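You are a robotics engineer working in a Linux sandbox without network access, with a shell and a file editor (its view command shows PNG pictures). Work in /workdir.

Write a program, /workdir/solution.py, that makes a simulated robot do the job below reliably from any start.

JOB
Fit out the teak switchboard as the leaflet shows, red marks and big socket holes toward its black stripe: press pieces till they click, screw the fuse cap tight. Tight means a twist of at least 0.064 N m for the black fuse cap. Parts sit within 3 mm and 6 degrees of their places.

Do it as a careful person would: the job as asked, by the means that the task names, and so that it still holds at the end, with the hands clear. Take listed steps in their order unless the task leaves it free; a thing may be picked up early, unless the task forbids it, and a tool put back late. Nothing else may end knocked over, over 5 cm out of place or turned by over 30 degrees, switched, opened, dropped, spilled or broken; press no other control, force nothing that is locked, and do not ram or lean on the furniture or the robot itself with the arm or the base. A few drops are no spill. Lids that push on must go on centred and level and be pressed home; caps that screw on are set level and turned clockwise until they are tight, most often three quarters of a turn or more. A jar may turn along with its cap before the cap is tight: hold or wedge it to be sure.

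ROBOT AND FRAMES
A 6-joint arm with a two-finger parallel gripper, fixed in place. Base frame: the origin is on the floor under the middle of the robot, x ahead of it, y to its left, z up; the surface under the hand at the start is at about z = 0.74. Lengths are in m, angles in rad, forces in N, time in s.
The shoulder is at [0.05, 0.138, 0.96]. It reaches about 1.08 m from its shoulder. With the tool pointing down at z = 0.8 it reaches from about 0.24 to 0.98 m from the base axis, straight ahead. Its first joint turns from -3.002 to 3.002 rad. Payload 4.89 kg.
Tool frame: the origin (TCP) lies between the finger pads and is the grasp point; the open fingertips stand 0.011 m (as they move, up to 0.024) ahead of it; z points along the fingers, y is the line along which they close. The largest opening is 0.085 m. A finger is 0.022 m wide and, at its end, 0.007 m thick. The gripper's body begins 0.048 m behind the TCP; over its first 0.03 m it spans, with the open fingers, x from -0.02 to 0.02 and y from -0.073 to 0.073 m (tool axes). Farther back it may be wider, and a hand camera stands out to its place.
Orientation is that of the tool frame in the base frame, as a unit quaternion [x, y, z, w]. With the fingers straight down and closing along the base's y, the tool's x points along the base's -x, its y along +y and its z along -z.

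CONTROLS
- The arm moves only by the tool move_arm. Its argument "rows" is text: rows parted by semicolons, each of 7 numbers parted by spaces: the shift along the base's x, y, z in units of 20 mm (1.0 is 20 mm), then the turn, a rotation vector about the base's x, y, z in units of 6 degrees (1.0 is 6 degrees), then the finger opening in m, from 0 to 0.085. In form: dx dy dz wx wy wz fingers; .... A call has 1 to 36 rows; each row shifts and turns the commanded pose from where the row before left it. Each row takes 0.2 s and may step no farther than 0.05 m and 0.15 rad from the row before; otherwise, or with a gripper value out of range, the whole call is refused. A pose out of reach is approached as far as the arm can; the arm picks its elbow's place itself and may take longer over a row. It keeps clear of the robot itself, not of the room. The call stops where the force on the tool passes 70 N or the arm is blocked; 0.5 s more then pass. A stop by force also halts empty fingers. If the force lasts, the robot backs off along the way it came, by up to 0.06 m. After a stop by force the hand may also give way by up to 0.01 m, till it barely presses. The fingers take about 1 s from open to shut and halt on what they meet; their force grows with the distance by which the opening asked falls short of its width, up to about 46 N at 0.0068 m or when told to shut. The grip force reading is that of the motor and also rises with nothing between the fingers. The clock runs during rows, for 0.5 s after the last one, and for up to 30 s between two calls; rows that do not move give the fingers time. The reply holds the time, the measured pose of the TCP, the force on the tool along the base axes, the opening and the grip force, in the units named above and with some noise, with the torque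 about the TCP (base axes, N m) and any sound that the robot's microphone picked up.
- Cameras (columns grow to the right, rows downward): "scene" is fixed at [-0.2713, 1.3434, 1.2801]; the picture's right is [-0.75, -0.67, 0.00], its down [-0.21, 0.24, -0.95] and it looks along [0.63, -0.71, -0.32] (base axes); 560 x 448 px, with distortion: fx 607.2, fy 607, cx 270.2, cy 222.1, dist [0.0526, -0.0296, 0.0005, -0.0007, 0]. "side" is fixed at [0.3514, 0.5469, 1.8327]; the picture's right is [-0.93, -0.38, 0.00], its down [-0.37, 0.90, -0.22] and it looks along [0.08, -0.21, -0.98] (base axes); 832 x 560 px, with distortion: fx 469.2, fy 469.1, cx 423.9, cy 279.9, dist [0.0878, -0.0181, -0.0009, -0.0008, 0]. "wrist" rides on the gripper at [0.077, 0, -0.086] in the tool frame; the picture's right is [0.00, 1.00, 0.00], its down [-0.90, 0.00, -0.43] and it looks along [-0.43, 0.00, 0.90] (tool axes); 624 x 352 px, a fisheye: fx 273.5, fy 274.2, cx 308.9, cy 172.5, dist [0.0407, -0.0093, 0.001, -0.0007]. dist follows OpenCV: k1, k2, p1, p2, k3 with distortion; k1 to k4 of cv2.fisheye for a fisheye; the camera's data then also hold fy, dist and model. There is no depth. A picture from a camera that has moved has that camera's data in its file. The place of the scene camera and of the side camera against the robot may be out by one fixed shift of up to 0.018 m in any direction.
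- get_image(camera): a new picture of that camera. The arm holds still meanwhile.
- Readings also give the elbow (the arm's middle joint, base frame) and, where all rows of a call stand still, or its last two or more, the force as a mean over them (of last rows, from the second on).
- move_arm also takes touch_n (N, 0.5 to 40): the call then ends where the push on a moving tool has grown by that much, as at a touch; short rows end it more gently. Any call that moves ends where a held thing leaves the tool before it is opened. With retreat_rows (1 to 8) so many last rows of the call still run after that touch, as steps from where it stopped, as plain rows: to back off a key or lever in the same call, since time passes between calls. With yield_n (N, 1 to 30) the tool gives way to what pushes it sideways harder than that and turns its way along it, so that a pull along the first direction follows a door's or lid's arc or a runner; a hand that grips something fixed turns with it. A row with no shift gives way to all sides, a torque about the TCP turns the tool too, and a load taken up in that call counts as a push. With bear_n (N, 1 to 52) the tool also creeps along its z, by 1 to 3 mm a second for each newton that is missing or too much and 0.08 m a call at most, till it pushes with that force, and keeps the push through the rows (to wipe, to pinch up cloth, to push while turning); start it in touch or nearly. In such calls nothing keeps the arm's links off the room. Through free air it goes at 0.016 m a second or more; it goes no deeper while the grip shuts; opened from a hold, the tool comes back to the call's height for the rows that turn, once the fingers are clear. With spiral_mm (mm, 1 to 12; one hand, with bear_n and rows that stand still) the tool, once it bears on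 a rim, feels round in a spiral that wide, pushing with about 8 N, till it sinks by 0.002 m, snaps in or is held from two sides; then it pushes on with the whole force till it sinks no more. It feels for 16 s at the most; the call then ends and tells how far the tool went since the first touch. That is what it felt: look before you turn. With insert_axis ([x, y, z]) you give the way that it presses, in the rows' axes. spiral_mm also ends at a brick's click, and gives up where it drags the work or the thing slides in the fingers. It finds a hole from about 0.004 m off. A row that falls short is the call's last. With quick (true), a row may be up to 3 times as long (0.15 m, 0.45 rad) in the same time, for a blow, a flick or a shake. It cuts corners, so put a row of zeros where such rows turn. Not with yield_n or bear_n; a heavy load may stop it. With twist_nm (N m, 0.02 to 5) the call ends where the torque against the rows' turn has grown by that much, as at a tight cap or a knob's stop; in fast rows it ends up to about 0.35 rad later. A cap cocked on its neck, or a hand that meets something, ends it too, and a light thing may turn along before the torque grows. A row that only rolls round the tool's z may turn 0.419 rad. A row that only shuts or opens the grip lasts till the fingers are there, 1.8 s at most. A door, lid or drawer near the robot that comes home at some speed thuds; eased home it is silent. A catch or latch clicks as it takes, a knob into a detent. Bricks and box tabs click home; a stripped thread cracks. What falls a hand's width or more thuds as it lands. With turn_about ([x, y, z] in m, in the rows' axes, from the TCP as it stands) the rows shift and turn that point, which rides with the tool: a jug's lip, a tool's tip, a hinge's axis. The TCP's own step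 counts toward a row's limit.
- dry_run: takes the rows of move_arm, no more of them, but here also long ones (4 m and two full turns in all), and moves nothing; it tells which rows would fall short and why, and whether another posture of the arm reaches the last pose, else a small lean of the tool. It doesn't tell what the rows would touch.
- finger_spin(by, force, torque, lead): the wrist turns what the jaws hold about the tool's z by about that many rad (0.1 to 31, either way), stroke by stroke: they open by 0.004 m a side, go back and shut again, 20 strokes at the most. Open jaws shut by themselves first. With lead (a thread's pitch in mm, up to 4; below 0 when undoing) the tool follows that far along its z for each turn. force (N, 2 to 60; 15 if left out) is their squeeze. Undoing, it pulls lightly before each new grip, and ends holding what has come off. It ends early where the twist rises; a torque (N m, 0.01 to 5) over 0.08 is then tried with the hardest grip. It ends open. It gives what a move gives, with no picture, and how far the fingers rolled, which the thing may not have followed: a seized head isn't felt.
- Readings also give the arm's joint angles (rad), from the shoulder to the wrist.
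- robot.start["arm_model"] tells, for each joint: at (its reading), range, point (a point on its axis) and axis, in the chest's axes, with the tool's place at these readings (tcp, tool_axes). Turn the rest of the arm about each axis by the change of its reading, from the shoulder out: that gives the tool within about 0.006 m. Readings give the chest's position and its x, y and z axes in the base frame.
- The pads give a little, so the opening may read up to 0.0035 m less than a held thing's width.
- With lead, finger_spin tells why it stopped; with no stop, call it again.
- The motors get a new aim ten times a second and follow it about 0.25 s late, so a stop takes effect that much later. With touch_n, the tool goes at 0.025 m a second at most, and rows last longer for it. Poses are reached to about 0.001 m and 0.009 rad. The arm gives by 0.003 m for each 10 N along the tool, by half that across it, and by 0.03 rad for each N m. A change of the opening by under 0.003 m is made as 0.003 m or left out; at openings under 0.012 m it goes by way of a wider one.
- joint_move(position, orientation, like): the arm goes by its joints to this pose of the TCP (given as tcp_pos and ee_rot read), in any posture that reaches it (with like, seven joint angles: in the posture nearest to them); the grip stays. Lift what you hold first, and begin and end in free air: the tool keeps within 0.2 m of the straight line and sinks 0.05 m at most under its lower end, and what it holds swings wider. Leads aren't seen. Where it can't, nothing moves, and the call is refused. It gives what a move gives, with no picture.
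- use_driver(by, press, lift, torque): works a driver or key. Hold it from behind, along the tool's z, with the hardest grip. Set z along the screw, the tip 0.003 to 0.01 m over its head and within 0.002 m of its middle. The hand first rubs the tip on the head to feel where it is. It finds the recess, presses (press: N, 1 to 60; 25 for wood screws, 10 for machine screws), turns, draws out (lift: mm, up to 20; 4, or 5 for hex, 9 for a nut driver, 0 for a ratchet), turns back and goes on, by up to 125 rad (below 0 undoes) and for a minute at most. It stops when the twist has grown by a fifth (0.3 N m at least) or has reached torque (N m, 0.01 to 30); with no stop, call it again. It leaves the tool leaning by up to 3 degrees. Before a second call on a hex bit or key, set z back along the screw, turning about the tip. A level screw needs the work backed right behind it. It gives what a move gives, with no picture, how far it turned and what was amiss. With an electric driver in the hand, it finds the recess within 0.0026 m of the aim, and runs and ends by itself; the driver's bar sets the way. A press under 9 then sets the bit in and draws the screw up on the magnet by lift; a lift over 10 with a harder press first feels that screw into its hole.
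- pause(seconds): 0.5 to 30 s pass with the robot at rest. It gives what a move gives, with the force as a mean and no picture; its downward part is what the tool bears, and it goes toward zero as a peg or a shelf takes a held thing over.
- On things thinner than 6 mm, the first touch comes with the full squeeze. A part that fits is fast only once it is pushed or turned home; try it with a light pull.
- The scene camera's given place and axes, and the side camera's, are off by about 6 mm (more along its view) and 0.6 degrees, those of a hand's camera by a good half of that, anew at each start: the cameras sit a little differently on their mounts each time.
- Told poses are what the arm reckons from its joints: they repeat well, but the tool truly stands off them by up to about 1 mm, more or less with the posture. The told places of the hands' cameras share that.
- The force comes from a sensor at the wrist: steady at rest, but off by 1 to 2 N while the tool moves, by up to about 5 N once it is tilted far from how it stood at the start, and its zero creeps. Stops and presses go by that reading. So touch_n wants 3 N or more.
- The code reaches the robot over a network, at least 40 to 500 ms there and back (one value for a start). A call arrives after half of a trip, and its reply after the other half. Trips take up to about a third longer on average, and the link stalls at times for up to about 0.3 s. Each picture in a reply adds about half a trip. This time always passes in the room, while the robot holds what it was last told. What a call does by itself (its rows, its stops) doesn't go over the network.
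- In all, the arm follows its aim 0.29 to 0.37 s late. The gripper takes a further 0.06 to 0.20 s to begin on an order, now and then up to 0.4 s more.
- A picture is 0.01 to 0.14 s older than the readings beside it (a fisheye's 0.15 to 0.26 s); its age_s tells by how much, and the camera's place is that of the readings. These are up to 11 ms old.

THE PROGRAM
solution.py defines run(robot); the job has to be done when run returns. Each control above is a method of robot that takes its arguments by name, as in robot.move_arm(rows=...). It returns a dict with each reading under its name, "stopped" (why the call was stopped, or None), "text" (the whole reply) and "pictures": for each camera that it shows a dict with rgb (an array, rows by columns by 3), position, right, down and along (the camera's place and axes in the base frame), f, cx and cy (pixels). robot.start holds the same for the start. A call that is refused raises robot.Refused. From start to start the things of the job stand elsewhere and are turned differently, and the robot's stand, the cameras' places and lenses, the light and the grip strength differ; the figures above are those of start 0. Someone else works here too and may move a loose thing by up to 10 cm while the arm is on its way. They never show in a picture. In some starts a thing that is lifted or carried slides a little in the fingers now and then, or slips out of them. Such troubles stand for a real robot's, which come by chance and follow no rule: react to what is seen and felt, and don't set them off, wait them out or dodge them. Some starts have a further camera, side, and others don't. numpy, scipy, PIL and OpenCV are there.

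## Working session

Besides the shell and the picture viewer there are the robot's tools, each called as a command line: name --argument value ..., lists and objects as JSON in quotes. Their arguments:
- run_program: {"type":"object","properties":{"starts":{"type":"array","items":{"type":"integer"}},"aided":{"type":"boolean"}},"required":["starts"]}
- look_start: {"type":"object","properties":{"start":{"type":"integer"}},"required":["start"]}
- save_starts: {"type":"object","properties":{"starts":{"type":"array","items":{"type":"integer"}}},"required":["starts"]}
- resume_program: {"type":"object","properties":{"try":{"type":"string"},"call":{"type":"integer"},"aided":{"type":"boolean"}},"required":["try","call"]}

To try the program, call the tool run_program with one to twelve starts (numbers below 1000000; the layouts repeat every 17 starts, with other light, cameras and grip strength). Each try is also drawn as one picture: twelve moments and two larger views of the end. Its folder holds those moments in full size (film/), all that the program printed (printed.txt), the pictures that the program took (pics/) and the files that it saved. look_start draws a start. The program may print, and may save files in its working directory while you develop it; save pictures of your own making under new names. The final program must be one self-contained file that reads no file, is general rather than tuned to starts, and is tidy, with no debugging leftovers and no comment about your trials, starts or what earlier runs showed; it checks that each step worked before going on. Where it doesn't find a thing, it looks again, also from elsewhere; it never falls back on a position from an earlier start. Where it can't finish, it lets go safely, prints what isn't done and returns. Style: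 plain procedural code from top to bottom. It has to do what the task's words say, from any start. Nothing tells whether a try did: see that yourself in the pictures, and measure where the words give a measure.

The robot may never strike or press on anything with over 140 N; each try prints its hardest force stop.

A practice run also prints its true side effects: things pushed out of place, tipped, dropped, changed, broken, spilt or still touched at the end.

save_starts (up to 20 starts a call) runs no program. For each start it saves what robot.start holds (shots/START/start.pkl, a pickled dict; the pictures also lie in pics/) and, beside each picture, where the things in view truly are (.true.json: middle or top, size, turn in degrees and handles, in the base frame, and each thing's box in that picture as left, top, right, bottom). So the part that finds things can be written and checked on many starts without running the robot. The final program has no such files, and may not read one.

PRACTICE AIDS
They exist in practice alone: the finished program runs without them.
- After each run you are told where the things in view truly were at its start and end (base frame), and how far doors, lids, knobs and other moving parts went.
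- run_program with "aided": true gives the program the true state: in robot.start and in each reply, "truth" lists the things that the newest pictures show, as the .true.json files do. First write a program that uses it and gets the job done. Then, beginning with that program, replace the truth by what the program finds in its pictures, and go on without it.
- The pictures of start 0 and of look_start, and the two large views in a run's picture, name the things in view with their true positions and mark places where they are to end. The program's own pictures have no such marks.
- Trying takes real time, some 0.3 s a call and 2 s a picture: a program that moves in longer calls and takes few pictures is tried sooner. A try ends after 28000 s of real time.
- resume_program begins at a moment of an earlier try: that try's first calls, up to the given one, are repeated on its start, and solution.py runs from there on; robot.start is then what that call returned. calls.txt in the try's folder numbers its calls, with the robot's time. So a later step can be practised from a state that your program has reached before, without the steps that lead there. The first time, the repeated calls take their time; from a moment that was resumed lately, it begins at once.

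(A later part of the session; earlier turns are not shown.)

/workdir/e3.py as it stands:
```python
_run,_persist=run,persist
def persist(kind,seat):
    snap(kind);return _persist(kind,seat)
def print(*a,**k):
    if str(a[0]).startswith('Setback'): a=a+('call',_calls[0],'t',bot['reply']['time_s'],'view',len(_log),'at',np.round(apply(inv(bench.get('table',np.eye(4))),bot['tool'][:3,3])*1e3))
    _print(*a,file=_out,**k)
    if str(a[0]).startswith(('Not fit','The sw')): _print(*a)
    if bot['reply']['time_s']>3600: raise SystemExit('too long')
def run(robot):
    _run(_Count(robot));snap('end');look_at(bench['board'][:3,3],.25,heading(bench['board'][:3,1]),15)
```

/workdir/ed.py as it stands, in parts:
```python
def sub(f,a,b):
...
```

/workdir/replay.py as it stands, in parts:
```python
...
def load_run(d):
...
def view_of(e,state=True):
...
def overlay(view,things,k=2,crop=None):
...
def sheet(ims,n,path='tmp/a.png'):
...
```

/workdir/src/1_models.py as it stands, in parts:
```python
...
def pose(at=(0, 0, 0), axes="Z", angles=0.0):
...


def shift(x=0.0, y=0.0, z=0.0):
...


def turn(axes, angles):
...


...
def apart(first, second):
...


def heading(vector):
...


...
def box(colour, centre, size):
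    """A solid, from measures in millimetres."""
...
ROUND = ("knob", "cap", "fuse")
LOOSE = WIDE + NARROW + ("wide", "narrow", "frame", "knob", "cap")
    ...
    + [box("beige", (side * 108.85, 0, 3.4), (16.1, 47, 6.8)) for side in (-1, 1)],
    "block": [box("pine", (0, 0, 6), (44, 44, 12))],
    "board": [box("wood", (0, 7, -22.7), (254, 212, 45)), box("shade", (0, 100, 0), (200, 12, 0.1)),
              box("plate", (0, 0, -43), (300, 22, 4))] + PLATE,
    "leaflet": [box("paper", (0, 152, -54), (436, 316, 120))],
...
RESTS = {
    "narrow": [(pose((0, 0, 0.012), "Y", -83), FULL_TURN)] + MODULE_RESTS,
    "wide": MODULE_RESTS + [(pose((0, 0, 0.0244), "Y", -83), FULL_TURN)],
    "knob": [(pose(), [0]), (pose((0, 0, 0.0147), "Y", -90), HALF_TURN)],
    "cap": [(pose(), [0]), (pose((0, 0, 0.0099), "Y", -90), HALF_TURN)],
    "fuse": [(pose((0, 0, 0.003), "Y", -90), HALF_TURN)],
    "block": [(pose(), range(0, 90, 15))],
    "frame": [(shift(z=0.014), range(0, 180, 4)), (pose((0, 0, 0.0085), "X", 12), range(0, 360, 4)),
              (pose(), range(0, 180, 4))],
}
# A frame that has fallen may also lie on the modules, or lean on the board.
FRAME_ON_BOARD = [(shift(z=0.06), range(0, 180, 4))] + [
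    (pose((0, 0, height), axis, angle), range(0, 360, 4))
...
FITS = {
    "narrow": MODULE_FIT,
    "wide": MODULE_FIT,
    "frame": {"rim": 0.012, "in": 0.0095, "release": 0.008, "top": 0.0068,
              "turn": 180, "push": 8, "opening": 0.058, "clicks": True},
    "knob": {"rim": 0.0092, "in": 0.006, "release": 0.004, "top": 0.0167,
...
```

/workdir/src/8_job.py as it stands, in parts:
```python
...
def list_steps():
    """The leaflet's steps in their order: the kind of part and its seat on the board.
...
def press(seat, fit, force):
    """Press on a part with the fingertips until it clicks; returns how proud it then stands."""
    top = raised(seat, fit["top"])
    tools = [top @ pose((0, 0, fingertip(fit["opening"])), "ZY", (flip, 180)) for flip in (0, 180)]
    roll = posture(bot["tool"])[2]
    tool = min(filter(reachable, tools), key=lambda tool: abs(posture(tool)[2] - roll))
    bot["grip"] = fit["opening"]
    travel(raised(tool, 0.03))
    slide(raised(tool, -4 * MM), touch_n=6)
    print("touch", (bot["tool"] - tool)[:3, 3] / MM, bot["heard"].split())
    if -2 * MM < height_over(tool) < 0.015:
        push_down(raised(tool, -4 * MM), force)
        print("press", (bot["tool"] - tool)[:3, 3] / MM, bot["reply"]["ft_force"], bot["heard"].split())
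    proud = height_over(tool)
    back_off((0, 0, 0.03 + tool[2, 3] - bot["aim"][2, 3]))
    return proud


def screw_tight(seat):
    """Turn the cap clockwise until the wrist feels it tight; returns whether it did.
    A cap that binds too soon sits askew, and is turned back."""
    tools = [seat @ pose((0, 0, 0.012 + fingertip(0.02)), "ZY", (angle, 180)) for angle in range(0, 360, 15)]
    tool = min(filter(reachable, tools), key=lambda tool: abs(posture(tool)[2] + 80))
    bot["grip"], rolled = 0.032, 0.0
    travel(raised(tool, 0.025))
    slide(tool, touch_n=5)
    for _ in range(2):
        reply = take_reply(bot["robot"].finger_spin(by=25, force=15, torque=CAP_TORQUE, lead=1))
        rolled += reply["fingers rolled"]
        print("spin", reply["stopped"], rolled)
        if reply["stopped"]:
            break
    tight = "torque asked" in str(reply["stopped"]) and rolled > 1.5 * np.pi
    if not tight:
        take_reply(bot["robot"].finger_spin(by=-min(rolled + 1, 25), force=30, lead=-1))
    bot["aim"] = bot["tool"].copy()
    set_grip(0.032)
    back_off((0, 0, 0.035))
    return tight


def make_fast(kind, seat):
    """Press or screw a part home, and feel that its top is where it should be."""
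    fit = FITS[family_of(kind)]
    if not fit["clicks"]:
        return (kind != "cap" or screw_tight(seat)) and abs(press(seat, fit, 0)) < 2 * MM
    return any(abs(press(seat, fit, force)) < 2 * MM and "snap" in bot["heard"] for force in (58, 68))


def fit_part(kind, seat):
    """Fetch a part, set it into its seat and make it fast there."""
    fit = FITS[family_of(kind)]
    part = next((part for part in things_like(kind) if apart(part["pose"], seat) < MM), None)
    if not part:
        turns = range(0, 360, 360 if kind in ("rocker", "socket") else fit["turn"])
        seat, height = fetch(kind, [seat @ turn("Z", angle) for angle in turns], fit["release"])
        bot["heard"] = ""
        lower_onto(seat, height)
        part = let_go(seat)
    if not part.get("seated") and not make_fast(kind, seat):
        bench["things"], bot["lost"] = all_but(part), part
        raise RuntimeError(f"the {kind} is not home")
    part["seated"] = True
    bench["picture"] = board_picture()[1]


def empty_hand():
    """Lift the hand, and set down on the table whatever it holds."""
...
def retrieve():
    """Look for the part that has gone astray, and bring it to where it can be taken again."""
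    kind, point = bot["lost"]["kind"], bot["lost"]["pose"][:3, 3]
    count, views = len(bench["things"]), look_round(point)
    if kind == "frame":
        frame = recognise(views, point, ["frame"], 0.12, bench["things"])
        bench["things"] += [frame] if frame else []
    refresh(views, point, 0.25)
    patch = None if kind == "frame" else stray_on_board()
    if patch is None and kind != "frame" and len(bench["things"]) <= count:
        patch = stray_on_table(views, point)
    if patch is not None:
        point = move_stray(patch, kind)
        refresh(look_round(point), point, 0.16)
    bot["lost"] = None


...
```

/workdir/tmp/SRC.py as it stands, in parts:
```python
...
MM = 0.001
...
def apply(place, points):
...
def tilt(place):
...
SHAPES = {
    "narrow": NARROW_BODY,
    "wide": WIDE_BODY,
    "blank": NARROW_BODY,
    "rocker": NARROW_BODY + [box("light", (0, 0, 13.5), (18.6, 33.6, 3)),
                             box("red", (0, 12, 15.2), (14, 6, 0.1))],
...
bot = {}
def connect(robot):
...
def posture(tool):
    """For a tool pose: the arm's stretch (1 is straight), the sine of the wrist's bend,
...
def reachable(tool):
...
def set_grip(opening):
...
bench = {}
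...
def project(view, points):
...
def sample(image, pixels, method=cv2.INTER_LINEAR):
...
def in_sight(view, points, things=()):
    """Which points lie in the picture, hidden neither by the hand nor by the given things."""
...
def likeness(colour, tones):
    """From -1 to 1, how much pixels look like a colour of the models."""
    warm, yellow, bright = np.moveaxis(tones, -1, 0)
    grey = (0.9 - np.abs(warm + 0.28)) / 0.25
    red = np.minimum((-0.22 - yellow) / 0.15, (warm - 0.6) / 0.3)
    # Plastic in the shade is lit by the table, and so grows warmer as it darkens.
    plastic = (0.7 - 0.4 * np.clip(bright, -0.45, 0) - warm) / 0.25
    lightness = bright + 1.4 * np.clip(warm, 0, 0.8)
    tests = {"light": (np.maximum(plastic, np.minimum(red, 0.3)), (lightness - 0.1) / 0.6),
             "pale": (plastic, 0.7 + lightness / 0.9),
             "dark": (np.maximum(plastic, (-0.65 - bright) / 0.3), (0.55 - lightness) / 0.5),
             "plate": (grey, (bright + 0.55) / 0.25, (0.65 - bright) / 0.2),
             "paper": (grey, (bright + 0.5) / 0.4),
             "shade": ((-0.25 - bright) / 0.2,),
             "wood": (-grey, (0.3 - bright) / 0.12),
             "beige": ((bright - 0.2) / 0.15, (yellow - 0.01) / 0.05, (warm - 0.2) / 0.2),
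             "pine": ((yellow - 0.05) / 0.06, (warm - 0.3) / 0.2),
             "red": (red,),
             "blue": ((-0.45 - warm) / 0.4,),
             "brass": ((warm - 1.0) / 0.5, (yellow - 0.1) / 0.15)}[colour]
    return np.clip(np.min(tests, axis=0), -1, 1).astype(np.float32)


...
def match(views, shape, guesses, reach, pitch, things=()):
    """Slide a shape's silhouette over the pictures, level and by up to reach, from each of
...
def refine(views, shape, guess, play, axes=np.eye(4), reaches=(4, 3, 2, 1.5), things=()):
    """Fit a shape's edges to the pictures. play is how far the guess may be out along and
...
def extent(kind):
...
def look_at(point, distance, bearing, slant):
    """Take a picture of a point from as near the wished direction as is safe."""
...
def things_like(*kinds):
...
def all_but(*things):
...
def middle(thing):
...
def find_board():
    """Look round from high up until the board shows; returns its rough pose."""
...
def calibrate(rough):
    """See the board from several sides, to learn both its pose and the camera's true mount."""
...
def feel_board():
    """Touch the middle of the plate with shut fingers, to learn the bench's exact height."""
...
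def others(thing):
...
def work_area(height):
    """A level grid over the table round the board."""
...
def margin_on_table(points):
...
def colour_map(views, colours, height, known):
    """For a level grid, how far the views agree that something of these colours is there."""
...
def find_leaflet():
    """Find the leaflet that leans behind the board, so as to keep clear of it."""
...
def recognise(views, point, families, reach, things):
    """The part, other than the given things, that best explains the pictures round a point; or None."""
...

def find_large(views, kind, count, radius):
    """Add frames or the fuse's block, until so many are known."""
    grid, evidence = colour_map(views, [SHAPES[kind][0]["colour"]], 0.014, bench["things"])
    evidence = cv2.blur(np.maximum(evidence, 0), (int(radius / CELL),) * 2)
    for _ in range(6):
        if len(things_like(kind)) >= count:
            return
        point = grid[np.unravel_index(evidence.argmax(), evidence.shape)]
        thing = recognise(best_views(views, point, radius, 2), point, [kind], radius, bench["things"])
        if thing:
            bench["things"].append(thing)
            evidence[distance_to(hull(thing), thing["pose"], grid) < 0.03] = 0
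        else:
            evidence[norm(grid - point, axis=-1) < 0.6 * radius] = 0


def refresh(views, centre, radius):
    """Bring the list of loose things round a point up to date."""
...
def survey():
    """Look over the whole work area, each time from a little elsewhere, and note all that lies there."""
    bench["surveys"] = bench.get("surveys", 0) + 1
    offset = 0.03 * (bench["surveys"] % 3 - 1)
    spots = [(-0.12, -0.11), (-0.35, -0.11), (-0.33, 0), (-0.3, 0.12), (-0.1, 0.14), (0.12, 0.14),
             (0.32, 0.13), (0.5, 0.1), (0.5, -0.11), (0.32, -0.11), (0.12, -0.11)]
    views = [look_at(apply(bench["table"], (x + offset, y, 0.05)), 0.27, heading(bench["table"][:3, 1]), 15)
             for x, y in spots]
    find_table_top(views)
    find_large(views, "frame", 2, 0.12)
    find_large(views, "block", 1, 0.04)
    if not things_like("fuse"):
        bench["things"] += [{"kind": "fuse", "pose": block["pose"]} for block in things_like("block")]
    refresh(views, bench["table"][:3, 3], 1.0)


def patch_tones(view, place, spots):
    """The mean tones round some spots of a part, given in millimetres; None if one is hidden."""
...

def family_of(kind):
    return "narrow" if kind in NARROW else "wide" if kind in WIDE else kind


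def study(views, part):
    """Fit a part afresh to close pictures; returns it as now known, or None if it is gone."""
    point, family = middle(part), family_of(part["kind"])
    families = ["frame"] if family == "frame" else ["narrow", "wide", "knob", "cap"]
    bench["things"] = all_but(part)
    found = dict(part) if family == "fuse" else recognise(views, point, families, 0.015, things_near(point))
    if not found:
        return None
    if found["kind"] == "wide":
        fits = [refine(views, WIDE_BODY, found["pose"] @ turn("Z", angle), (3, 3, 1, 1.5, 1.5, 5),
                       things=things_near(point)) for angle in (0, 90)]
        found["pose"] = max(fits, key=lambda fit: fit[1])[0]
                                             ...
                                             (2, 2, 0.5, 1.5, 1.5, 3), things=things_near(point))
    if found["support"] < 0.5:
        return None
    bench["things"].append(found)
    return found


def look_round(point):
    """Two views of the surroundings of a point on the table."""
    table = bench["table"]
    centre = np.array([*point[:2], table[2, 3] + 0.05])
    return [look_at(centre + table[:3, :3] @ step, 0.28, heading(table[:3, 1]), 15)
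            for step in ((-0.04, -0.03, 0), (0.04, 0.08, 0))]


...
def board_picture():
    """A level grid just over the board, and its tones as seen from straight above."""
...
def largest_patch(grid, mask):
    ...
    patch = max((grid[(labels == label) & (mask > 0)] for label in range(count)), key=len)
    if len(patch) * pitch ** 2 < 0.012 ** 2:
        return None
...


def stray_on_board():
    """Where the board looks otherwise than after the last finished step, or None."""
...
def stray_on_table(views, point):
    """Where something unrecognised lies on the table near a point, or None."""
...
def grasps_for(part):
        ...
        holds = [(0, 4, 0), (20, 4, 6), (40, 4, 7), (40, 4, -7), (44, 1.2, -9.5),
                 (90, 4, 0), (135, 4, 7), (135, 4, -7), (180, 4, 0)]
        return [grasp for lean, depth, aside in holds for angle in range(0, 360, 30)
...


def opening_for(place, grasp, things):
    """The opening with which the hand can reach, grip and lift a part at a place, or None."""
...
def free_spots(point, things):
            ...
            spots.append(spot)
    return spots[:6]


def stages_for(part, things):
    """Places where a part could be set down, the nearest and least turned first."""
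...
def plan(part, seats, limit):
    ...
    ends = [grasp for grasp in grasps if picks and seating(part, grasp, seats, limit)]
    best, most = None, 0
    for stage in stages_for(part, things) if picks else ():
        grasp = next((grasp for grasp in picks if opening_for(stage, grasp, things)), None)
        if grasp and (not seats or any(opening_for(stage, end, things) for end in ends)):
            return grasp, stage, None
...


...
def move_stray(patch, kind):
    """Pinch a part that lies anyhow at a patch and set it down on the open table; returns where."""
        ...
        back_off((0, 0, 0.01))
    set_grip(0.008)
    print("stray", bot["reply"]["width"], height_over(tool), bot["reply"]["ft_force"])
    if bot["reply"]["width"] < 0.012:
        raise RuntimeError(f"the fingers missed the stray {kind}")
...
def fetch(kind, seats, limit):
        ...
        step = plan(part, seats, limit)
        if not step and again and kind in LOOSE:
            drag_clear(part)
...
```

View /workdir/tmp/a.png

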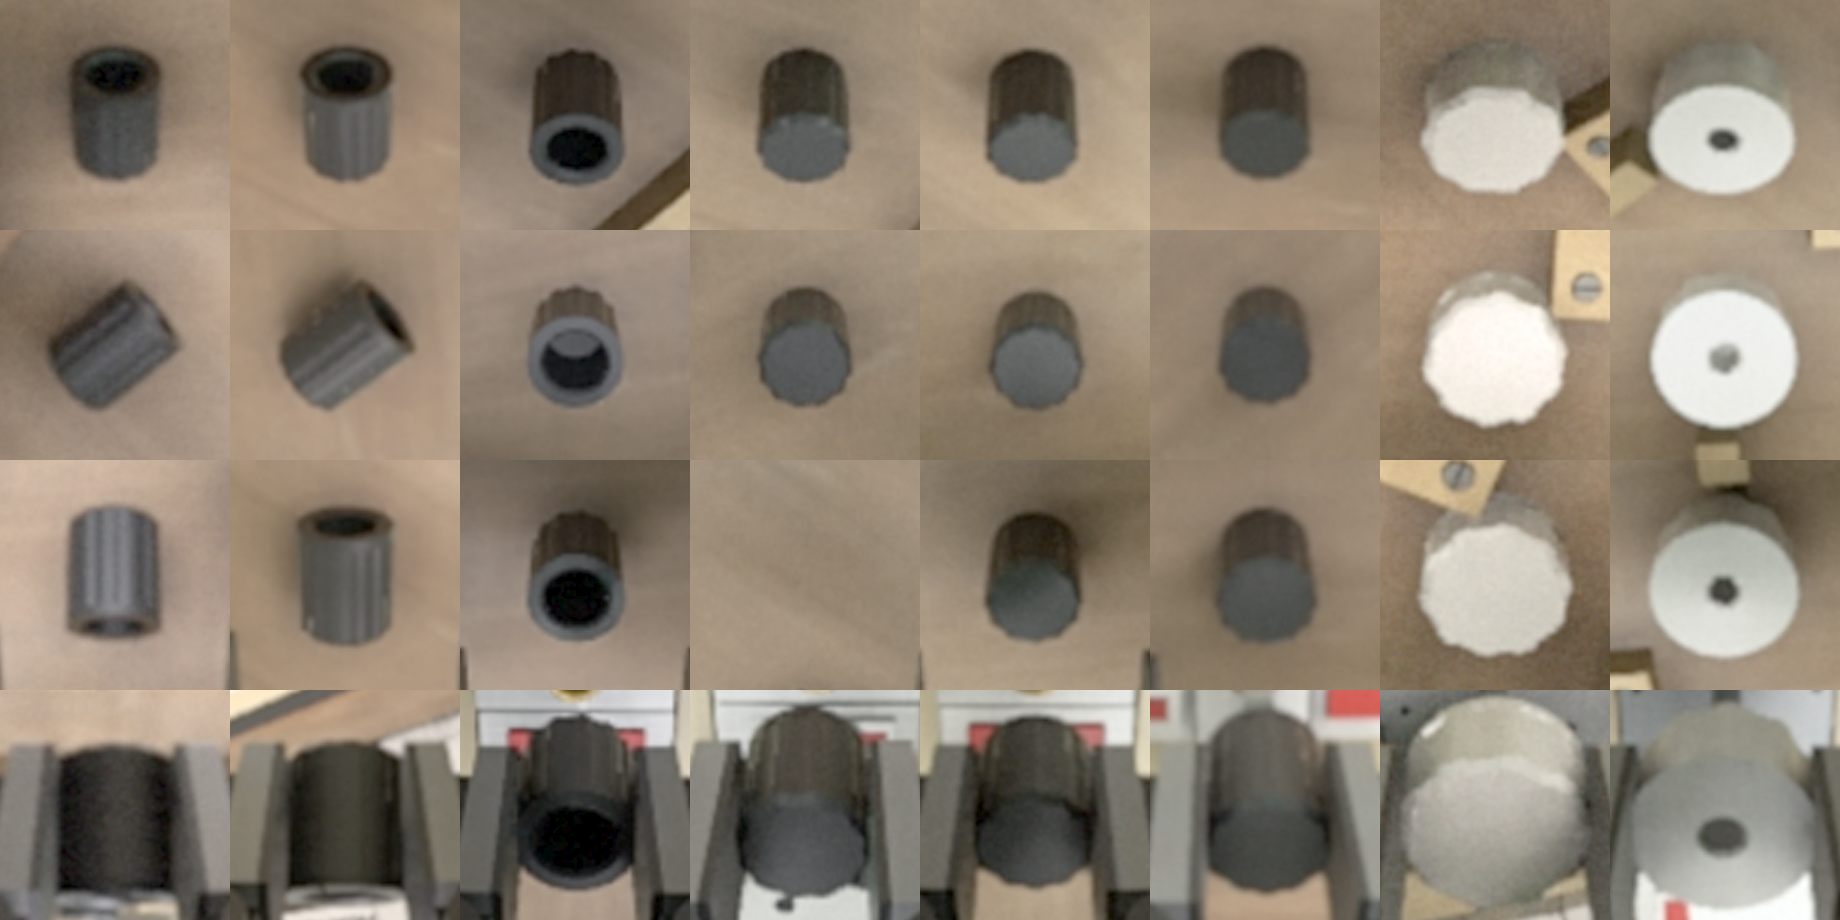

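```bash
cd /workdir && python3 - <<'E'
import glob,re,collections,numpy as np
R=collections.defaultdict(list);D=collections.defaultdict(list)
for f in glob.glob('runs/02[012]_*/log.txt'):
    k=None;last=None
    for l in open(f):
        if l.startswith('=='):
            if last is not None: R[k].append(last)
            k=l.split()[1];last=None
        if l.startswith('press'): last=float(re.findall(r'-?\d+\.\d*',l)[2])
        if l.startswith('push'): D[k].append(float(re.findall(r'-?\d+\.\d*',l)[2]))
for k,v in R.items(): print(k,len(v),np.percentile(v,[0,10,50,90,100]).round(1),'push',np.percentile(D[k],[0,10,50,90,100]).round(1))
E
grep -h '^spin' runs/02[012]_*/log.txt | awk '{print $NF}' | tr '\n' ' '; grep -A400 '== frame' runs/022_start226/log.txt | grep -v '^   >' | cut -c1-70 | head -60 | tr '\n' ';'; grep -h "70 N\|force on" runs/02[12]_*/log.txt | cut -c1-200 | head
```

```text
socket 56 [-0.7 -0.3 -0.1  0.2  0.8] push [1.5 1.8 2.1 2.7 5.6]
rocker 157 [-0.8 -0.2  0.1  0.6  1.4] push [ 2.9  4.   5.5  8.  13.5]
regulator 25 [-0.4 -0.3 -0.   0.2  0.8] push [1.6 1.7 2.  2.3 6.5]
blank 25 [-0.3 -0.3  0.1  0.3  1.7] push [ 3.2  4.1  5.5  5.8 10.5]
bell 24 [-0.3 -0.3  0.1  0.2  0.9] push [6.4 6.7 7.1 8.1 8.8]
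holder 24 [-0.3 -0.2  0.3  0.8  1.3] push [ 0.3  5.   6.8 12.6 13.8]
lamp 23 [-0.4 -0.3 -0.   0.2  0.3] push [ 0.8  5.6  7.4  9.4 13.6]
frame 45 [-1.2 -0.6  0.4  0.6  2. ] push [1.5 1.9 2.5 7.1 7.4]
fuse 16 [-0.3 -0.2 -0.1  0.2  0.3] push [-0.5  1.6  2.   3.9  5.1]
cap 18 [-0.2  0.1  0.3  1.3  2.1] push [1.5 1.9 2.3 3.3 5.8]
knob 19 [-0.1 -0.1  0.1  0.3  0.3] push [-0.8 -0.2  1.9  2.2  2.3]
18.588 18.5 18.623 18.623 18.5 18.553 18.57 18.762 18.588 18.71 18.85 18.57 18.85 18.78 18.745 18.623 18.675 18.815 == frame call 627 t 1263.0;seen ('frame', 0.84);plan 0 0.0818 0.002;pre 0.74 [ 0.03 -0.05 -0.02];shut 0.0821 43.2 [0.8, -1.3, 0.3] None;INJECT frame;Setback: the frame slipped out of the fingers. call 642 t 1292.7 view ;seen None;seen ('frame', 0.79);plan 0 0.0818 None;pre 0.72 [-0.05  0.25  0.12];shut 0.0821 42.5 [0.5, -1.2, 0.9] None;seen ('frame', 0.82);plan 0 0.0818 None;pre 0.75 [-0.09  0.15  0.07];shut 0.0821 42.6 [1.2, -0.9, 0.1] None;seen ('frame', 0.78);plan 0 0.0818 None;pre 0.75 [-0.01 -0.35  0.14];shut 0.0821 42.8 [0.2, -0.9, 2.4] None;seen ('frame', 0.79);plan 0 0.0818 None;pre 0.73 [-0.04  0.   -0.01];shut 0.0821 43.1 [0.3, -1.4, 4.1] None;seen ('frame', 0.77);plan 0 0.0818 None;pre 0.69 [ 0.02 -0.13  0.05];shut 0.0821 42.4 [0.7, -1.3, 2.9] None;seen ('frame', 0.81);plan 0 0.0818 None;pre 0.72 [ 0.03 -0.16  0.07];shut 0.0821 43.0 [-0.2, -0.5, 1.5] None;seen None;seen None;seen ('frame', 0.75);plan 0 0.0818 None;pre 0.73 [ 0.11  0.12 -0.02];shut 0.0821 42.4 [0.1, -1.0, 1.8] None;Setback: no frame is to be had. call 816 t 1801.9 view 180 at [ 149. -;seen None;seen ('frame', 0.77);plan 0 0.0818 None;pre 0.74 [-0.11 -0.06 -0.  ];shut 0.0821 43.0 [1.2, -1.7, 2.6] None;seen ('frame', 0.81);plan 0 0.0818 None;pre 0.73 [ 0.16 -0.12  0.08];shut 0.0821 42.7 [0.0, -1.3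, -0.4] None;seen None;seen None;seen ('frame', 0.76);plan 0 0.0818 None;pre 0.73 [-0.06 -0.1   0.03];shut 0.0821 43.5 [0.7, -1.6, 1.0] None;Setback: no frame is to be had. call 914 t 2081.0 view 212 at [  89. -;seen None;seen ('frame', 0.78);plan 0 0.0818 None;pre 0.71 [ 0.36 -0.28  0.2 ];shut 0.0821 42.6 [1.8, -1.0, -0.3] None;   > 597 [0.5, 0.2, 3.2] heard: snap / stopped in row 4: the force on the tool passed its limit at 70 N (the readings are from after the stop); the commanded pose is now the measured one
   > 872 [1.2, 0.5, -0.1] stopped in row 1: the force on the tool passed its limit at 79 N (the readings are from after the stop); the commanded pose is now the measured one
   > 887 [0.8, 0.0, 0.3] stopped in row 3: the force on the tool passed its limit at 86 N (the readings are from after the stop); the commanded pose is now the measured one
   > 888 [1.7, 2.7, 1.1] stopped in row 4: the force on the tool passed its limit at 89 N (the readings are from after the stop); the commanded pose is now the measured one
   > 902 [0.7, -0.7, 0.1] stopped in row 3: the force on the tool passed its limit at 84 N (the readings are from after the stop); the commanded pose is now the measured one
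   > 903 [2.1, -0.3, 4.0] stopped in row 4: the force on the tool passed its limit at 100 N (the readings are from after the stop); the commanded pose is now the measured one
   > 376 [-1.8, -1.4, 4.1] heard: snap / stopped in row 4: the force on the tool passed its limit at 76 N (the readings are from after the stop); the commanded pose is now the measured one
```

```bash
cd /workdir && cat > t5.py <<'E'
from replay import *
ims=[]
for d,ns in (('226',(134,137,145,165,185,315)),('222',(174,)),('221',(126,140))):
    log=load_run('runs/022_start'+d)
    for n in ns:
        e=log[n];v=view_of(e);th=[t for t in log[n+2]['bench']['things'] if not t.get('seated') and t['kind'] not in ('board','leaflet')]
        print(d,n,e['who'][1:],[(apply(inv(bench['table']),middle(t))*1e3,round(tilt(t['pose']))) for t in th if t['kind']=='frame'])
        ims.append(overlay(v,th,k=1))
sheet(ims,3)
E
python3 t5.py
```

```text
226 134 ['retrieve', 'look_round', 'look_at'] [(array([-315.3,  -21.5,   17. ]), 0), (array([-48.5, -28.4,  59.3]), 11)]
226 137 ['fetch', 'inspect', 'look_at'] [(array([-315.3,  -21.5,   17. ]), 0)]
226 145 ['fit_part', 'fetch', 'pick'] [(array([-48.4, -28.7,  58.8]), 11), (array([310. , -90. ,   3.4]), 0)]
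226 165 ['inspect', 'look_round', 'look_at'] [(array([460. , -15. ,   3.4]), 0), (array([-48.6, -28.4,  59.1]), 11)]
226 185 ['fetch', 'inspect', 'look_at'] [(array([-48.5, -28.5,  58.4]), 11), (array([460. , -15. ,   3.4]), 0)]
226 315 ['fetch', 'inspect', 'look_at'] [(array([-48.4, -28.6,  59.1]), 11), (array([460.1, -14.8,   3.3]), 0)]
222 174 ['retrieve', 'look_round', 'look_at'] [(array([-312.9,  -45.4,   16.9]), 0), (array([-317.9,  105.3,   16.7]), 0)]
221 126 ['retrieve', 'look_round', 'look_at'] [(array([-315.6,   -9.7,   17.1]), 0), (array([-155.8,   37.8,   46.8]), 12)]
221 140 ['inspect', 'look_round', 'look_at'] []
```

View /workdir/tmp/a.png

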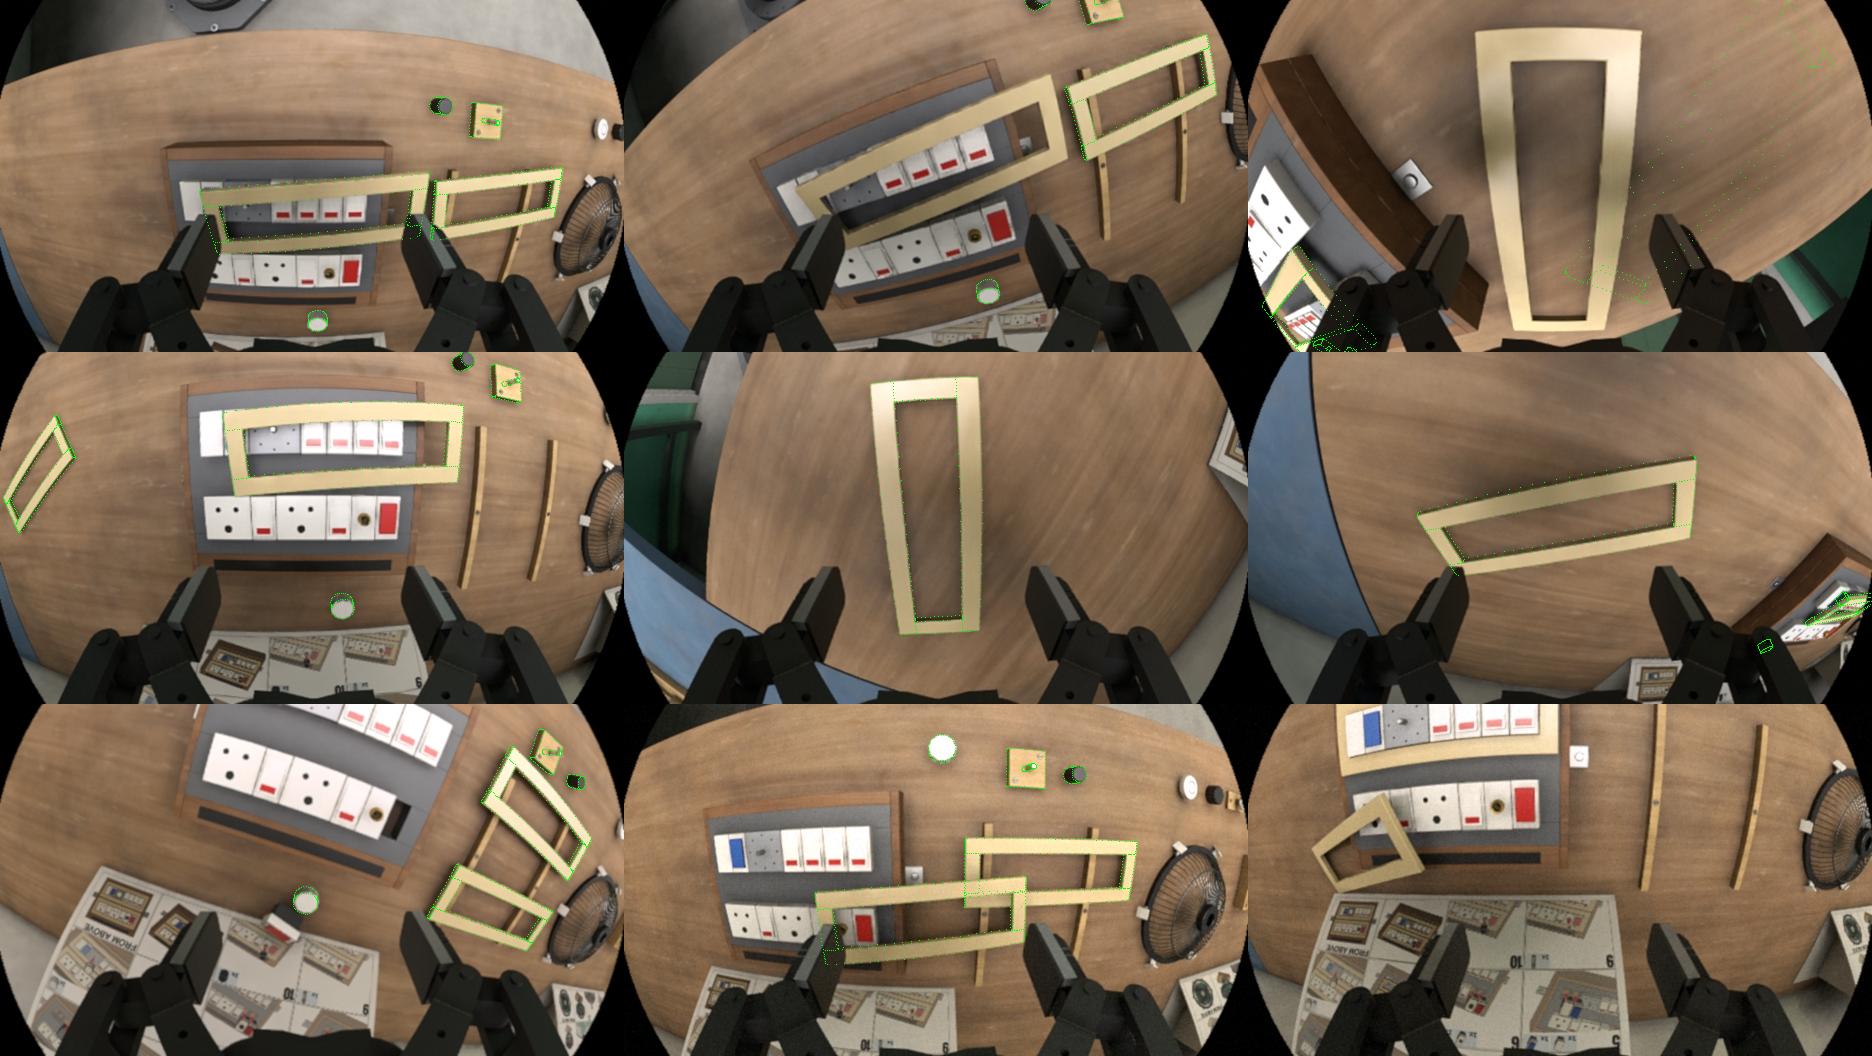

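```bash
cd /workdir && cat > t5.py <<'E'
from replay import *
ims=[]
for d,ns in (('222',(173,174,)),('221',(139,140))):
    log=load_run('runs/022_start'+d)
    for n in ns:
        e=log[n];v=view_of(e);ims.append(overlay(v,[],k=1));print(e['file'],e['opening'])
sheet(ims,2,'tmp/b.png')
log=load_run('runs/022_start226')
print([ (i,e['who'][-2:]) for i,e in enumerate(log)][134:140])
vs=[view_of(log[n]) for n in (136,137)]
part=things_like('frame')[-1];print(apply(inv(bench['table']),middle(part))*1e3,Rotation.from_matrix((inv(bench['table'])@part['pose'])[:3,:3]).as_euler('ZYX',degrees=True))
print(match(vs,SHAPES['frame'],[part['pose']],.015,2.5*MM,others(part))[:2],match(vs,SHAPES['frame'],[part['pose']],.015,2.5*MM)[:2],refine(vs,SHAPES['frame'],part['pose'],(3,3,3,3,3,3),things=others(part))[1])
E
python3 t5.py;  grep -A400 '== frame' runs/022_start221/log.txt | grep -v '^   >' | cut -c1-50 | head -60 | tr '\n' ';'
```

```text
runs/022_start222/pics/783_wrist.png 0.0851
runs/022_start222/pics/785_wrist.png 0.0851
runs/022_start221/pics/709_wrist.png 0.0847
runs/022_start221/pics/711_wrist.png 0.0847
[(134, ['look_round', 'look_at']), (135, ['look_round', 'look_at']), (136, ['inspect', 'look_at']), (137, ['inspect', 'look_at']), (138, ['look_round', 'look_at']), (139, ['look_round', 'look_at'])]
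[-48.5 -28.4  59.3] [-176.2    2.4   10.2]
(np.float64(0.0027836067199707034), np.float64(0.2514124048519969)) (np.float64(0.0028773786544799805), np.float64(0.2598817864616409)) 0.7717601547388782
== frame call 588 t 1217.1;seen ('frame', 0.85);plan 10 0.0818 0.002;pre 0.65 [-0.18  0.1   0.08];shut 0.0821 42.6 [-1.8, -0.9, 1.3] None;INJECT frame;Setback: the frame slipped out of the fingers. cal;seen None;seen ('frame', 0.82);plan 0 0.0818 0.002;pre 0.72 [-0.33 -0.05 -0.02];shut 0.0821 43.0 [-1.0, -0.6, 1.3] None;hand 0.78 [-0.41  0.28 -0.2 ];down [-0.17  0.1   2.25] [-0.1, -0.2, 0.4];push [-0.17  0.1   2.25] [-0.1, -0.2, 0.4];touch [0.51 0.31 1.65] [];press [1.41 0.11 0.15] [-3.2, -2.1, 30.2] ['snap'];== frame call 645 t 1335.5;seen None;seen None;Setback: no frame is to be had. call 683 t 1430.7 ;seen None;Setback: no frame is to be had. call 714 t 1502.9 ;seen None;Setback: no frame is to be had. call 745 t 1576.7 ;seen None;seen ('frame', 0.81);plan 0 0.0818 0.007;pre 0.71 [ 0.02 -0.02 -0.03];shut 0.0821 42.7 [-0.5, -2.5, 2.1] None;hand 0.36 [-0.23 -0.51  0.11];down [-0.17  0.04  7.05] [-1.2, -0.2, 1.1];push [-0.17  0.04  7.05] [-1.2, -0.2, 1.1];touch [ 0.31 -0.26  1.65] [];press [ 1.21  0.14 -0.65] [-5.3, -3.3, 38.3] ['sna;== knob call 803 t 1720.1;seen ('knob', 0.76);plan 0 0.0295 0.002;pre 0.69 [-0.08  0.25  0.05];shut 0.0296 42.8 [-0.3, -0.6, 1.9] None;INJECT knob;Setback: the knob slipped out of the fingers. call;seen ('knob', 0.79);plan 0 0.0295 0.002;pre 0.84 [ 0.06  0.17 -0.06];shut 0.03 42.8 [-0.2, -0.9, 1.4] None;hand 0.69 [ 0.11  0.09 -0.01];down [0.2  0.12 1.62] [-0.4, -0.3, 1.3];push [0.2  0.12 1.62] [-0.4, -0.3, 1.3];touch [0.42 0.01 1.83] [];press [ 0.62 -0.39  0.13] [-7.1, -4.6, 32.8] ['sna;== fuse call 850 t 1812.6;seen ('fuse', 0.68);plan 0 0.006 0.002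;pre 0.68 [-0.16 -0.24  0.07];shut 0.0063 41.8 [-0.4, -0.7, 1.3] None;INJECT fuse;Setback: the fuse slipped out of the fingers. call;seen None;Setback: no fuse is to be had. call 901 t 1907.2 v;
```

View /workdir/tmp/b.png

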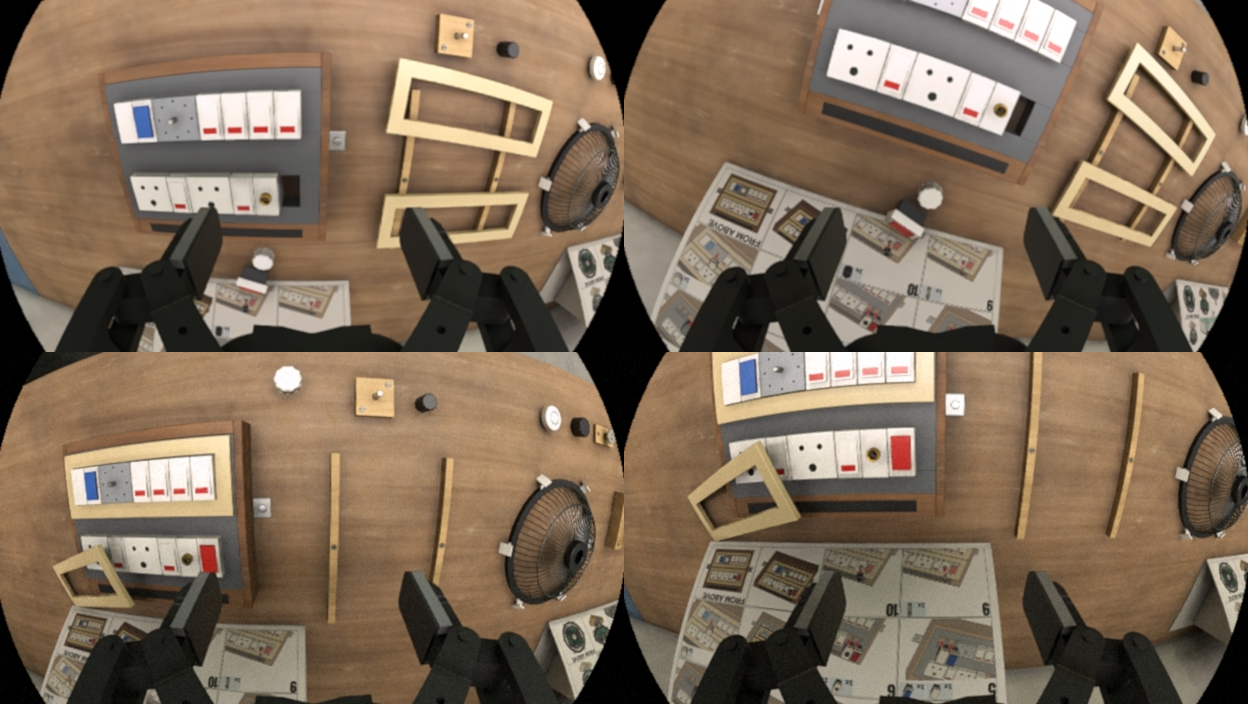

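```bash
cd /workdir && rm -rf src_021 && cp -r src src_021 && cat > t5.py <<'E'
from replay import *
np.set_printoptions(precision=2)
log=load_run('runs/022_start226')
for n in (136,137):
    v=view_of(log[n]);part=things_like('frame')[-1]
    P=apply(part['pose'],[(x,y,.0068) for x in np.linspace(-.11,.11,30) for y in (-.032,.032)]);P=P[in_sight(v,P)]
    print(np.percentile(sample(v['tones'],project(v,P)),[5,25,50,75,95],axis=0).T)
W=[];F=[]
for d in sorted(glob.glob('runs/02[012]_*')):
    log=load_run(d);es=[e for e in log if 'survey' in e['who']][:11];e2=[e for e in log if 'inspect' in e['who']][0]
    for e in es[1:4]:
        v=view_of(e);bench.update(e2['bench'])
        g=work_area(0)[30::3,::3];m=in_sight(v,g,bench['things'])&(margin_on_table(g)>.02);W.append(sample(v['tones'],project(v,g))[m])
        for part in things_like('frame'):
            P=apply(part['pose'],[(x,y,.0068) for x in np.linspace(-.11,.11,30) for y in (-.032,.032)]);P=P[in_sight(v,P)]
            if len(P):F.append(sample(v['tones'],project(v,P)))
W=np.vstack(W);F=np.vstack(F)
print('wood',np.percentile(W,[1,5,50,90,95,99],axis=0).T);print('frame',np.percentile(F,[1,5,25,50,95,99],axis=0).T)
for k,c in ((0,.2),(2,.3),(3,.35),(4,.45)):
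    f=lambda T:np.clip(np.min([(T[:,2]+k*T[:,1]-c)/.15,(T[:,1]-.01)/.05,(T[:,0]-.2)/.2],0),-1,1).mean()
    print(k,c,f(W),f(F))
E
python3 t5.py
```

```text
[[0.81 0.83 0.84 0.89 0.92]
 [0.1  0.11 0.12 0.13 0.16]
 [0.16 0.3  0.47 0.53 0.58]]
[[0.8  0.84 0.88 0.95 0.99]
 [0.11 0.11 0.13 0.16 0.18]
 [0.01 0.1  0.3  0.43 0.56]]
wood [[ 0.72  0.85  1.04  1.14  1.18  1.33]
 [-0.06 -0.04 -0.    0.03  0.07  0.14]
 [-0.76 -0.41  0.02  0.15  0.2   0.39]]
frame [[0.18 0.37 0.72 0.79 0.9  0.94]
 [0.01 0.07 0.1  0.11 0.16 0.19]
 [0.39 0.47 0.56 0.63 0.79 0.84]]
0 0.2 -0.8320864 0.9552874
2 0.3 -0.91770536 0.9558267
3 0.35 -0.92751104 0.9558267
4 0.45 -0.93856823 0.9558076
```

```bash
cd /workdir && python3 - <<'E'
from ed import sub
sub(3,'"beige": ((bright - 0.2) / 0.15,','"beige": ((bright + 4 * yellow - 0.45) / 0.15,')
sub(1,'''    "block": [box("pine", (0, 0, 6), (44, 44, 12))],
''','''    "block": [box("pine", (0, 0, 6), (44, 44, 12))],
    "batten": [box("pine", (0, 0, 7), (220, 10, 14))],
''')
sub(1,'''    "block": [(pose(), range(0, 90, 15))],
''','''    "block": [(pose(), range(0, 90, 15))],
    "batten": [(pose(), range(0, 180, 3))],
''')
sub(1,'''# A frame that has fallen may also lie on the modules, or lean on the board.
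FRAME_ON_BOARD = [(shift(z=0.06), range(0, 180, 4))] + [''','''# A frame that has fallen may also lie on the plate or the modules, or lean on the board.
FRAME_ON_BOARD = [(shift(z=height), range(0, 180, 4)) for height in (0.046, 0.06)] + [''')
sub(6,'''def find_large(views, kind, count, radius):
    """Add frames or the fuse's block, until so many are known."""
    grid, evidence = colour_map(views, [SHAPES[kind][0]["colour"]], 0.014, bench["things"])''','''def find_kind(views, kind, count, radius):
    """Add things of one kind, sought in patches of a radius, until so many are known."""
    height = apply(RESTS[kind][0][0], extent(kind)[0])[2] + 2 * MM
    grid, evidence = colour_map(views, [SHAPES[kind][0]["colour"]], height, bench["things"])''')
sub(6,'''    find_large(views, "frame", 2, 0.12)
    find_large(views, "block", 1, 0.04)''','''    find_kind(views, "frame", 2, 0.12)
    find_kind(views, "block", 1, 0.04)''')
sub(6,'''def family_of(kind):''','''def read_bore(views, part):
    """Turn the z of a knob or cap to its closed end; the other end shows a dark bore."""
    centre, half = extent(part["kind"])
    spots = [apply(turn("Z", angle), 2 * centre + (share * half[0], 0, 0)) / MM
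             for share in (0, 0.35, 0.8) for angle in range(0, 360, 90)]
    ends = [part["pose"], part["pose"] @ pose(2 * centre, "Y", 180)]
    for view, end in itertools.product(views, (0, 1)):
        tones = patch_tones(view, ends[end], spots)
        if tones is not None:
            bored = np.median(tones[8:, 2]) - tones[:8, 2].min() > 0.4
            print("bore", np.median(tones[8:, 2]) - tones[:8, 2].min(), end)
            part["pose"] = ends[1 - end if bored else end]
            return


def family_of(kind):''')
sub(6,'''    if found["support"] < 0.5:
        return None
''','''    if found["support"] < 0.5:
        return None
    if found["kind"] in ("knob", "cap"):
        read_bore(views, found)
''')
sub(6,'''def look_round(point):
    """Two views of the surroundings of a point on the table."""
    table = bench["table"]
    centre = np.array([*point[:2], table[2, 3] + 0.05])
    return [look_at(centre + table[:3, :3] @ step, 0.28, heading(table[:3, 1]), 15)
            for step in ((-0.04, -0.03, 0), (0.04, 0.08, 0))]
''','''def search_round(point, kind):
    """Look round a point for a part that has moved, and note what lies there; returns the views."""
    table = bench["table"]
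    centre = np.array([*point[:2], table[2, 3] + 0.05])
    views = [look_at(centre + table[:3, :3] @ step, 0.28, heading(table[:3, 1]), 15)
             for step in ((-0.04, -0.03, 0), (0.04, 0.08, 0))]
    if kind == "frame":
        bench["things"] += filter(None, [recognise(views, point, ["frame"], 0.12, bench["things"])])
    if kind in ROUND:
        find_kind(views, "batten", 2, 0.09)
    if kind == "fuse":
        find_kind(views, "fuse", 1, 0.02)
    refresh(views, point, 0.25)
    return views
''')
sub(6,'''    if not found:
        views = look_round(point)
        find_large(views, "frame", 2, 0.12)
    refresh(views, point, 0.16)
''','''    if found:
        refresh(views, point, 0.16)
    else:
        search_round(point, part["kind"])
''')
sub(6,'pitch ** 2 < 0.012 ** 2','pitch ** 2 < 0.009 ** 2')
sub(7,'(90, 4, 0), (135','(90, min(4, half[0] - 1.7), 0), (135')
sub(7,'''    best, most = None, 0
    for stage in stages_for(part, things) if picks else ():''','''    best, most = None, 0
    for stage in stages_for(part, things) if ends else ():''')
sub(7,'if grasp and (not seats or any(opening_for(stage, end, things) for end in ends)):','if grasp and any(opening_for(stage, end, things) for end in ends):')
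sub(7,'''    set_grip(0.008)
''','''    set_grip(0.0)
''')
sub(7,'''if bot["reply"]["width"] < 0.012:''','''if bot["reply"]["width"] < 4 * MM:''')
sub(7,'''if not step and again and kind in LOOSE:''','''if not step and again and (kind != "fuse" or tilt(part["pose"]) > 45):''')
sub(7,'''    return spots[:6]''','''    if not spots:
        raise RuntimeError("there is no room on the table")
    return spots[:6]''')
sub(8,'''    tool = min(filter(reachable, tools), key=lambda tool: abs(posture(tool)[2] - roll))''','''    tool = min(tools, key=lambda tool: (not reachable(tool), abs(posture(tool)[2] - roll)))''')
sub(8,'''    tool = min(filter(reachable, tools), key=lambda tool: abs(posture(tool)[2] + 80))''','''    tool = min(tools, key=lambda tool: (not reachable(tool), abs(posture(tool)[2] + 80)))''')
sub(8,'rolled > 1.5 * np.pi','rolled > 2 * np.pi')
sub(8,'''    """Press or screw a part home, and feel that its top is where it should be."""
    fit = FITS[family_of(kind)]
    if not fit["clicks"]:
        return (kind != "cap" or screw_tight(seat)) and abs(press(seat, fit, 0)) < 2 * MM
    return any(abs(press(seat, fit, force)) < 2 * MM and "snap" in bot["heard"] for force in (58, 68))''','''    """Press or screw a part home; returns whether it was heard and felt to get there."""
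    fit = FITS[family_of(kind)]
    if kind == "cap":
        return screw_tight(seat)
    if kind == "fuse":
        return abs(press(seat, fit, 8)) < 2.5 * MM
    return any(abs(press(seat, fit, force)) < 2 * MM and "snap" in bot["heard"] for force in (58, 68))''')
sub(8,'''apart(part["pose"], seat) < MM), None)''','''apart(part["pose"], seat) < 4 * MM), None)''')
sub(8,'''    count, views = len(bench["things"]), look_round(point)
    if kind == "frame":
        frame = recognise(views, point, ["frame"], 0.12, bench["things"])
        bench["things"] += [frame] if frame else []
    refresh(views, point, 0.25)
    patch = None if kind == "frame" else stray_on_board()
    if patch is None and kind != "frame" and len(bench["things"]) <= count:
        patch = stray_on_table(views, point)
    if patch is not None:
        point = move_stray(patch, kind)
        refresh(look_round(point), point, 0.16)
''','''    count = len(things_like(kind, family_of(kind)))
    views = search_round(point, kind)
    if kind != "frame" and len(things_like(kind, family_of(kind))) <= count:
        patch = stray_on_board()
        if patch is None:
            patch = stray_on_table(views, point)
        if patch is not None:
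            search_round(move_stray(patch, kind), kind)
''')
import re
s=open('src/1_models.py').read();s=re.sub(r', "clicks": \w+','',s);open('src/1_models.py','w').write(s)
s=open('src/8_job.py').read();i=s.index('def persist')
s=s[:i]+'''def prepare():
    """Find the board and all that lies round it."""
    calibrate(find_board())
    feel_board()
    find_leaflet()
    survey()
    bench["picture"] = board_picture()[1]


def do_step(kind, seat):
    if bot["lost"]:
        retrieve()
    fit_part(kind, bench["board"] @ seat)


def persist(attempts, action, *arguments):
    """Try an action several times, each time with an empty hand; returns whether it worked."""
    bot["blocked"] = []
    for attempt in range(attempts):
        try:
            if attempt:
                empty_hand()
            action(*arguments)
            return True
        except (RuntimeError, bot["robot"].Refused) as setback:
            print(f"Setback: {setback}.")
    return False


def run(robot):
    connect(robot)
    steps = list_steps()
    if persist(3, prepare):
        while steps and persist(6, do_step, *steps[0]):
            steps.pop(0)
    persist(3, empty_hand)
    if steps:
        print("Not fitted: " + ", ".join(kind for kind, _ in steps) + ".")
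    else:
        print("The switchboard is fitted out.")
'''
open('src/8_job.py','w').write(s)
for f in ('e3.py','e8.py'):
    s=open(f).read()
    s=s.replace('def persist(kind,seat):\n','def persist(n,act,*a):\n    if not a: return _persist(n,act)\n    kind=a[0]\n').replace('_persist(kind,seat)','_persist(n,act,*a)')
    open(f,'w').write(s)
E
sed -i 's/find_large/find_kind/g' reg.py
cat > t6.py <<'E'
from replay import *
def B(t): return (t['kind'],apply(inv(bench['table']),middle(t))*1e3,round(tilt(t['pose'])),round(t.get('support',0),2))
for d,n,k in (('220',178,'fuse'),('221',220,'fuse'),('223',148,'fuse'),('225',191,'fuse'),('227',190,'fuse'),('220',196,'cap'),('222',264,'cap'),('227',158,'knob'),('226',134,'frame'),('221',126,'frame'),('221',139,'frame'),('224',137,'frame'),('222',173,'lamp')):
    log=load_run('runs/022_start'+d);vs=[view_of(log[n+1]),view_of(log[n])][::-1];it=iter(vs);look_at=lambda *a:next(it)
    old=list(bench['things']);p=np.mean([apply(v['tool']@bot['mount'],(0,0,.28)) for v in vs],0)-bench['table'][:3,1]*.025
    t0=time.time();search_round(p,k);print(d,k,[B(t) for t in all_but(*old)],round(time.time()-t0))
    s=stray_on_table(vs,p)
    if s is not None: print('   stray',apply(inv(bench['table']),s[:3,3])*1e3)
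    if k=='frame' and 'inspect' in log[n+2]['who'] and all_but(*old):
        f=study([view_of(e,False) for e in log[n+2:n+4]],all_but(*old)[0]);print('   study',f and B(f))
E
python3 t6.py
```

```text
Traceback (most recent call last):
  File "/workdir/t6.py", line 6, in <module>
    t0=time.time();search_round(p,k);print(d,k,[B(t) for t in all_but(*old)],round(time.time()-t0))
                   ~~~~~~~~~~~~^^^^^
  File "SRC", line 1064, in search_round
  File "SRC", line 732, in look_at
  File "SRC", line 697, in travel
KeyError: 'aim'
```

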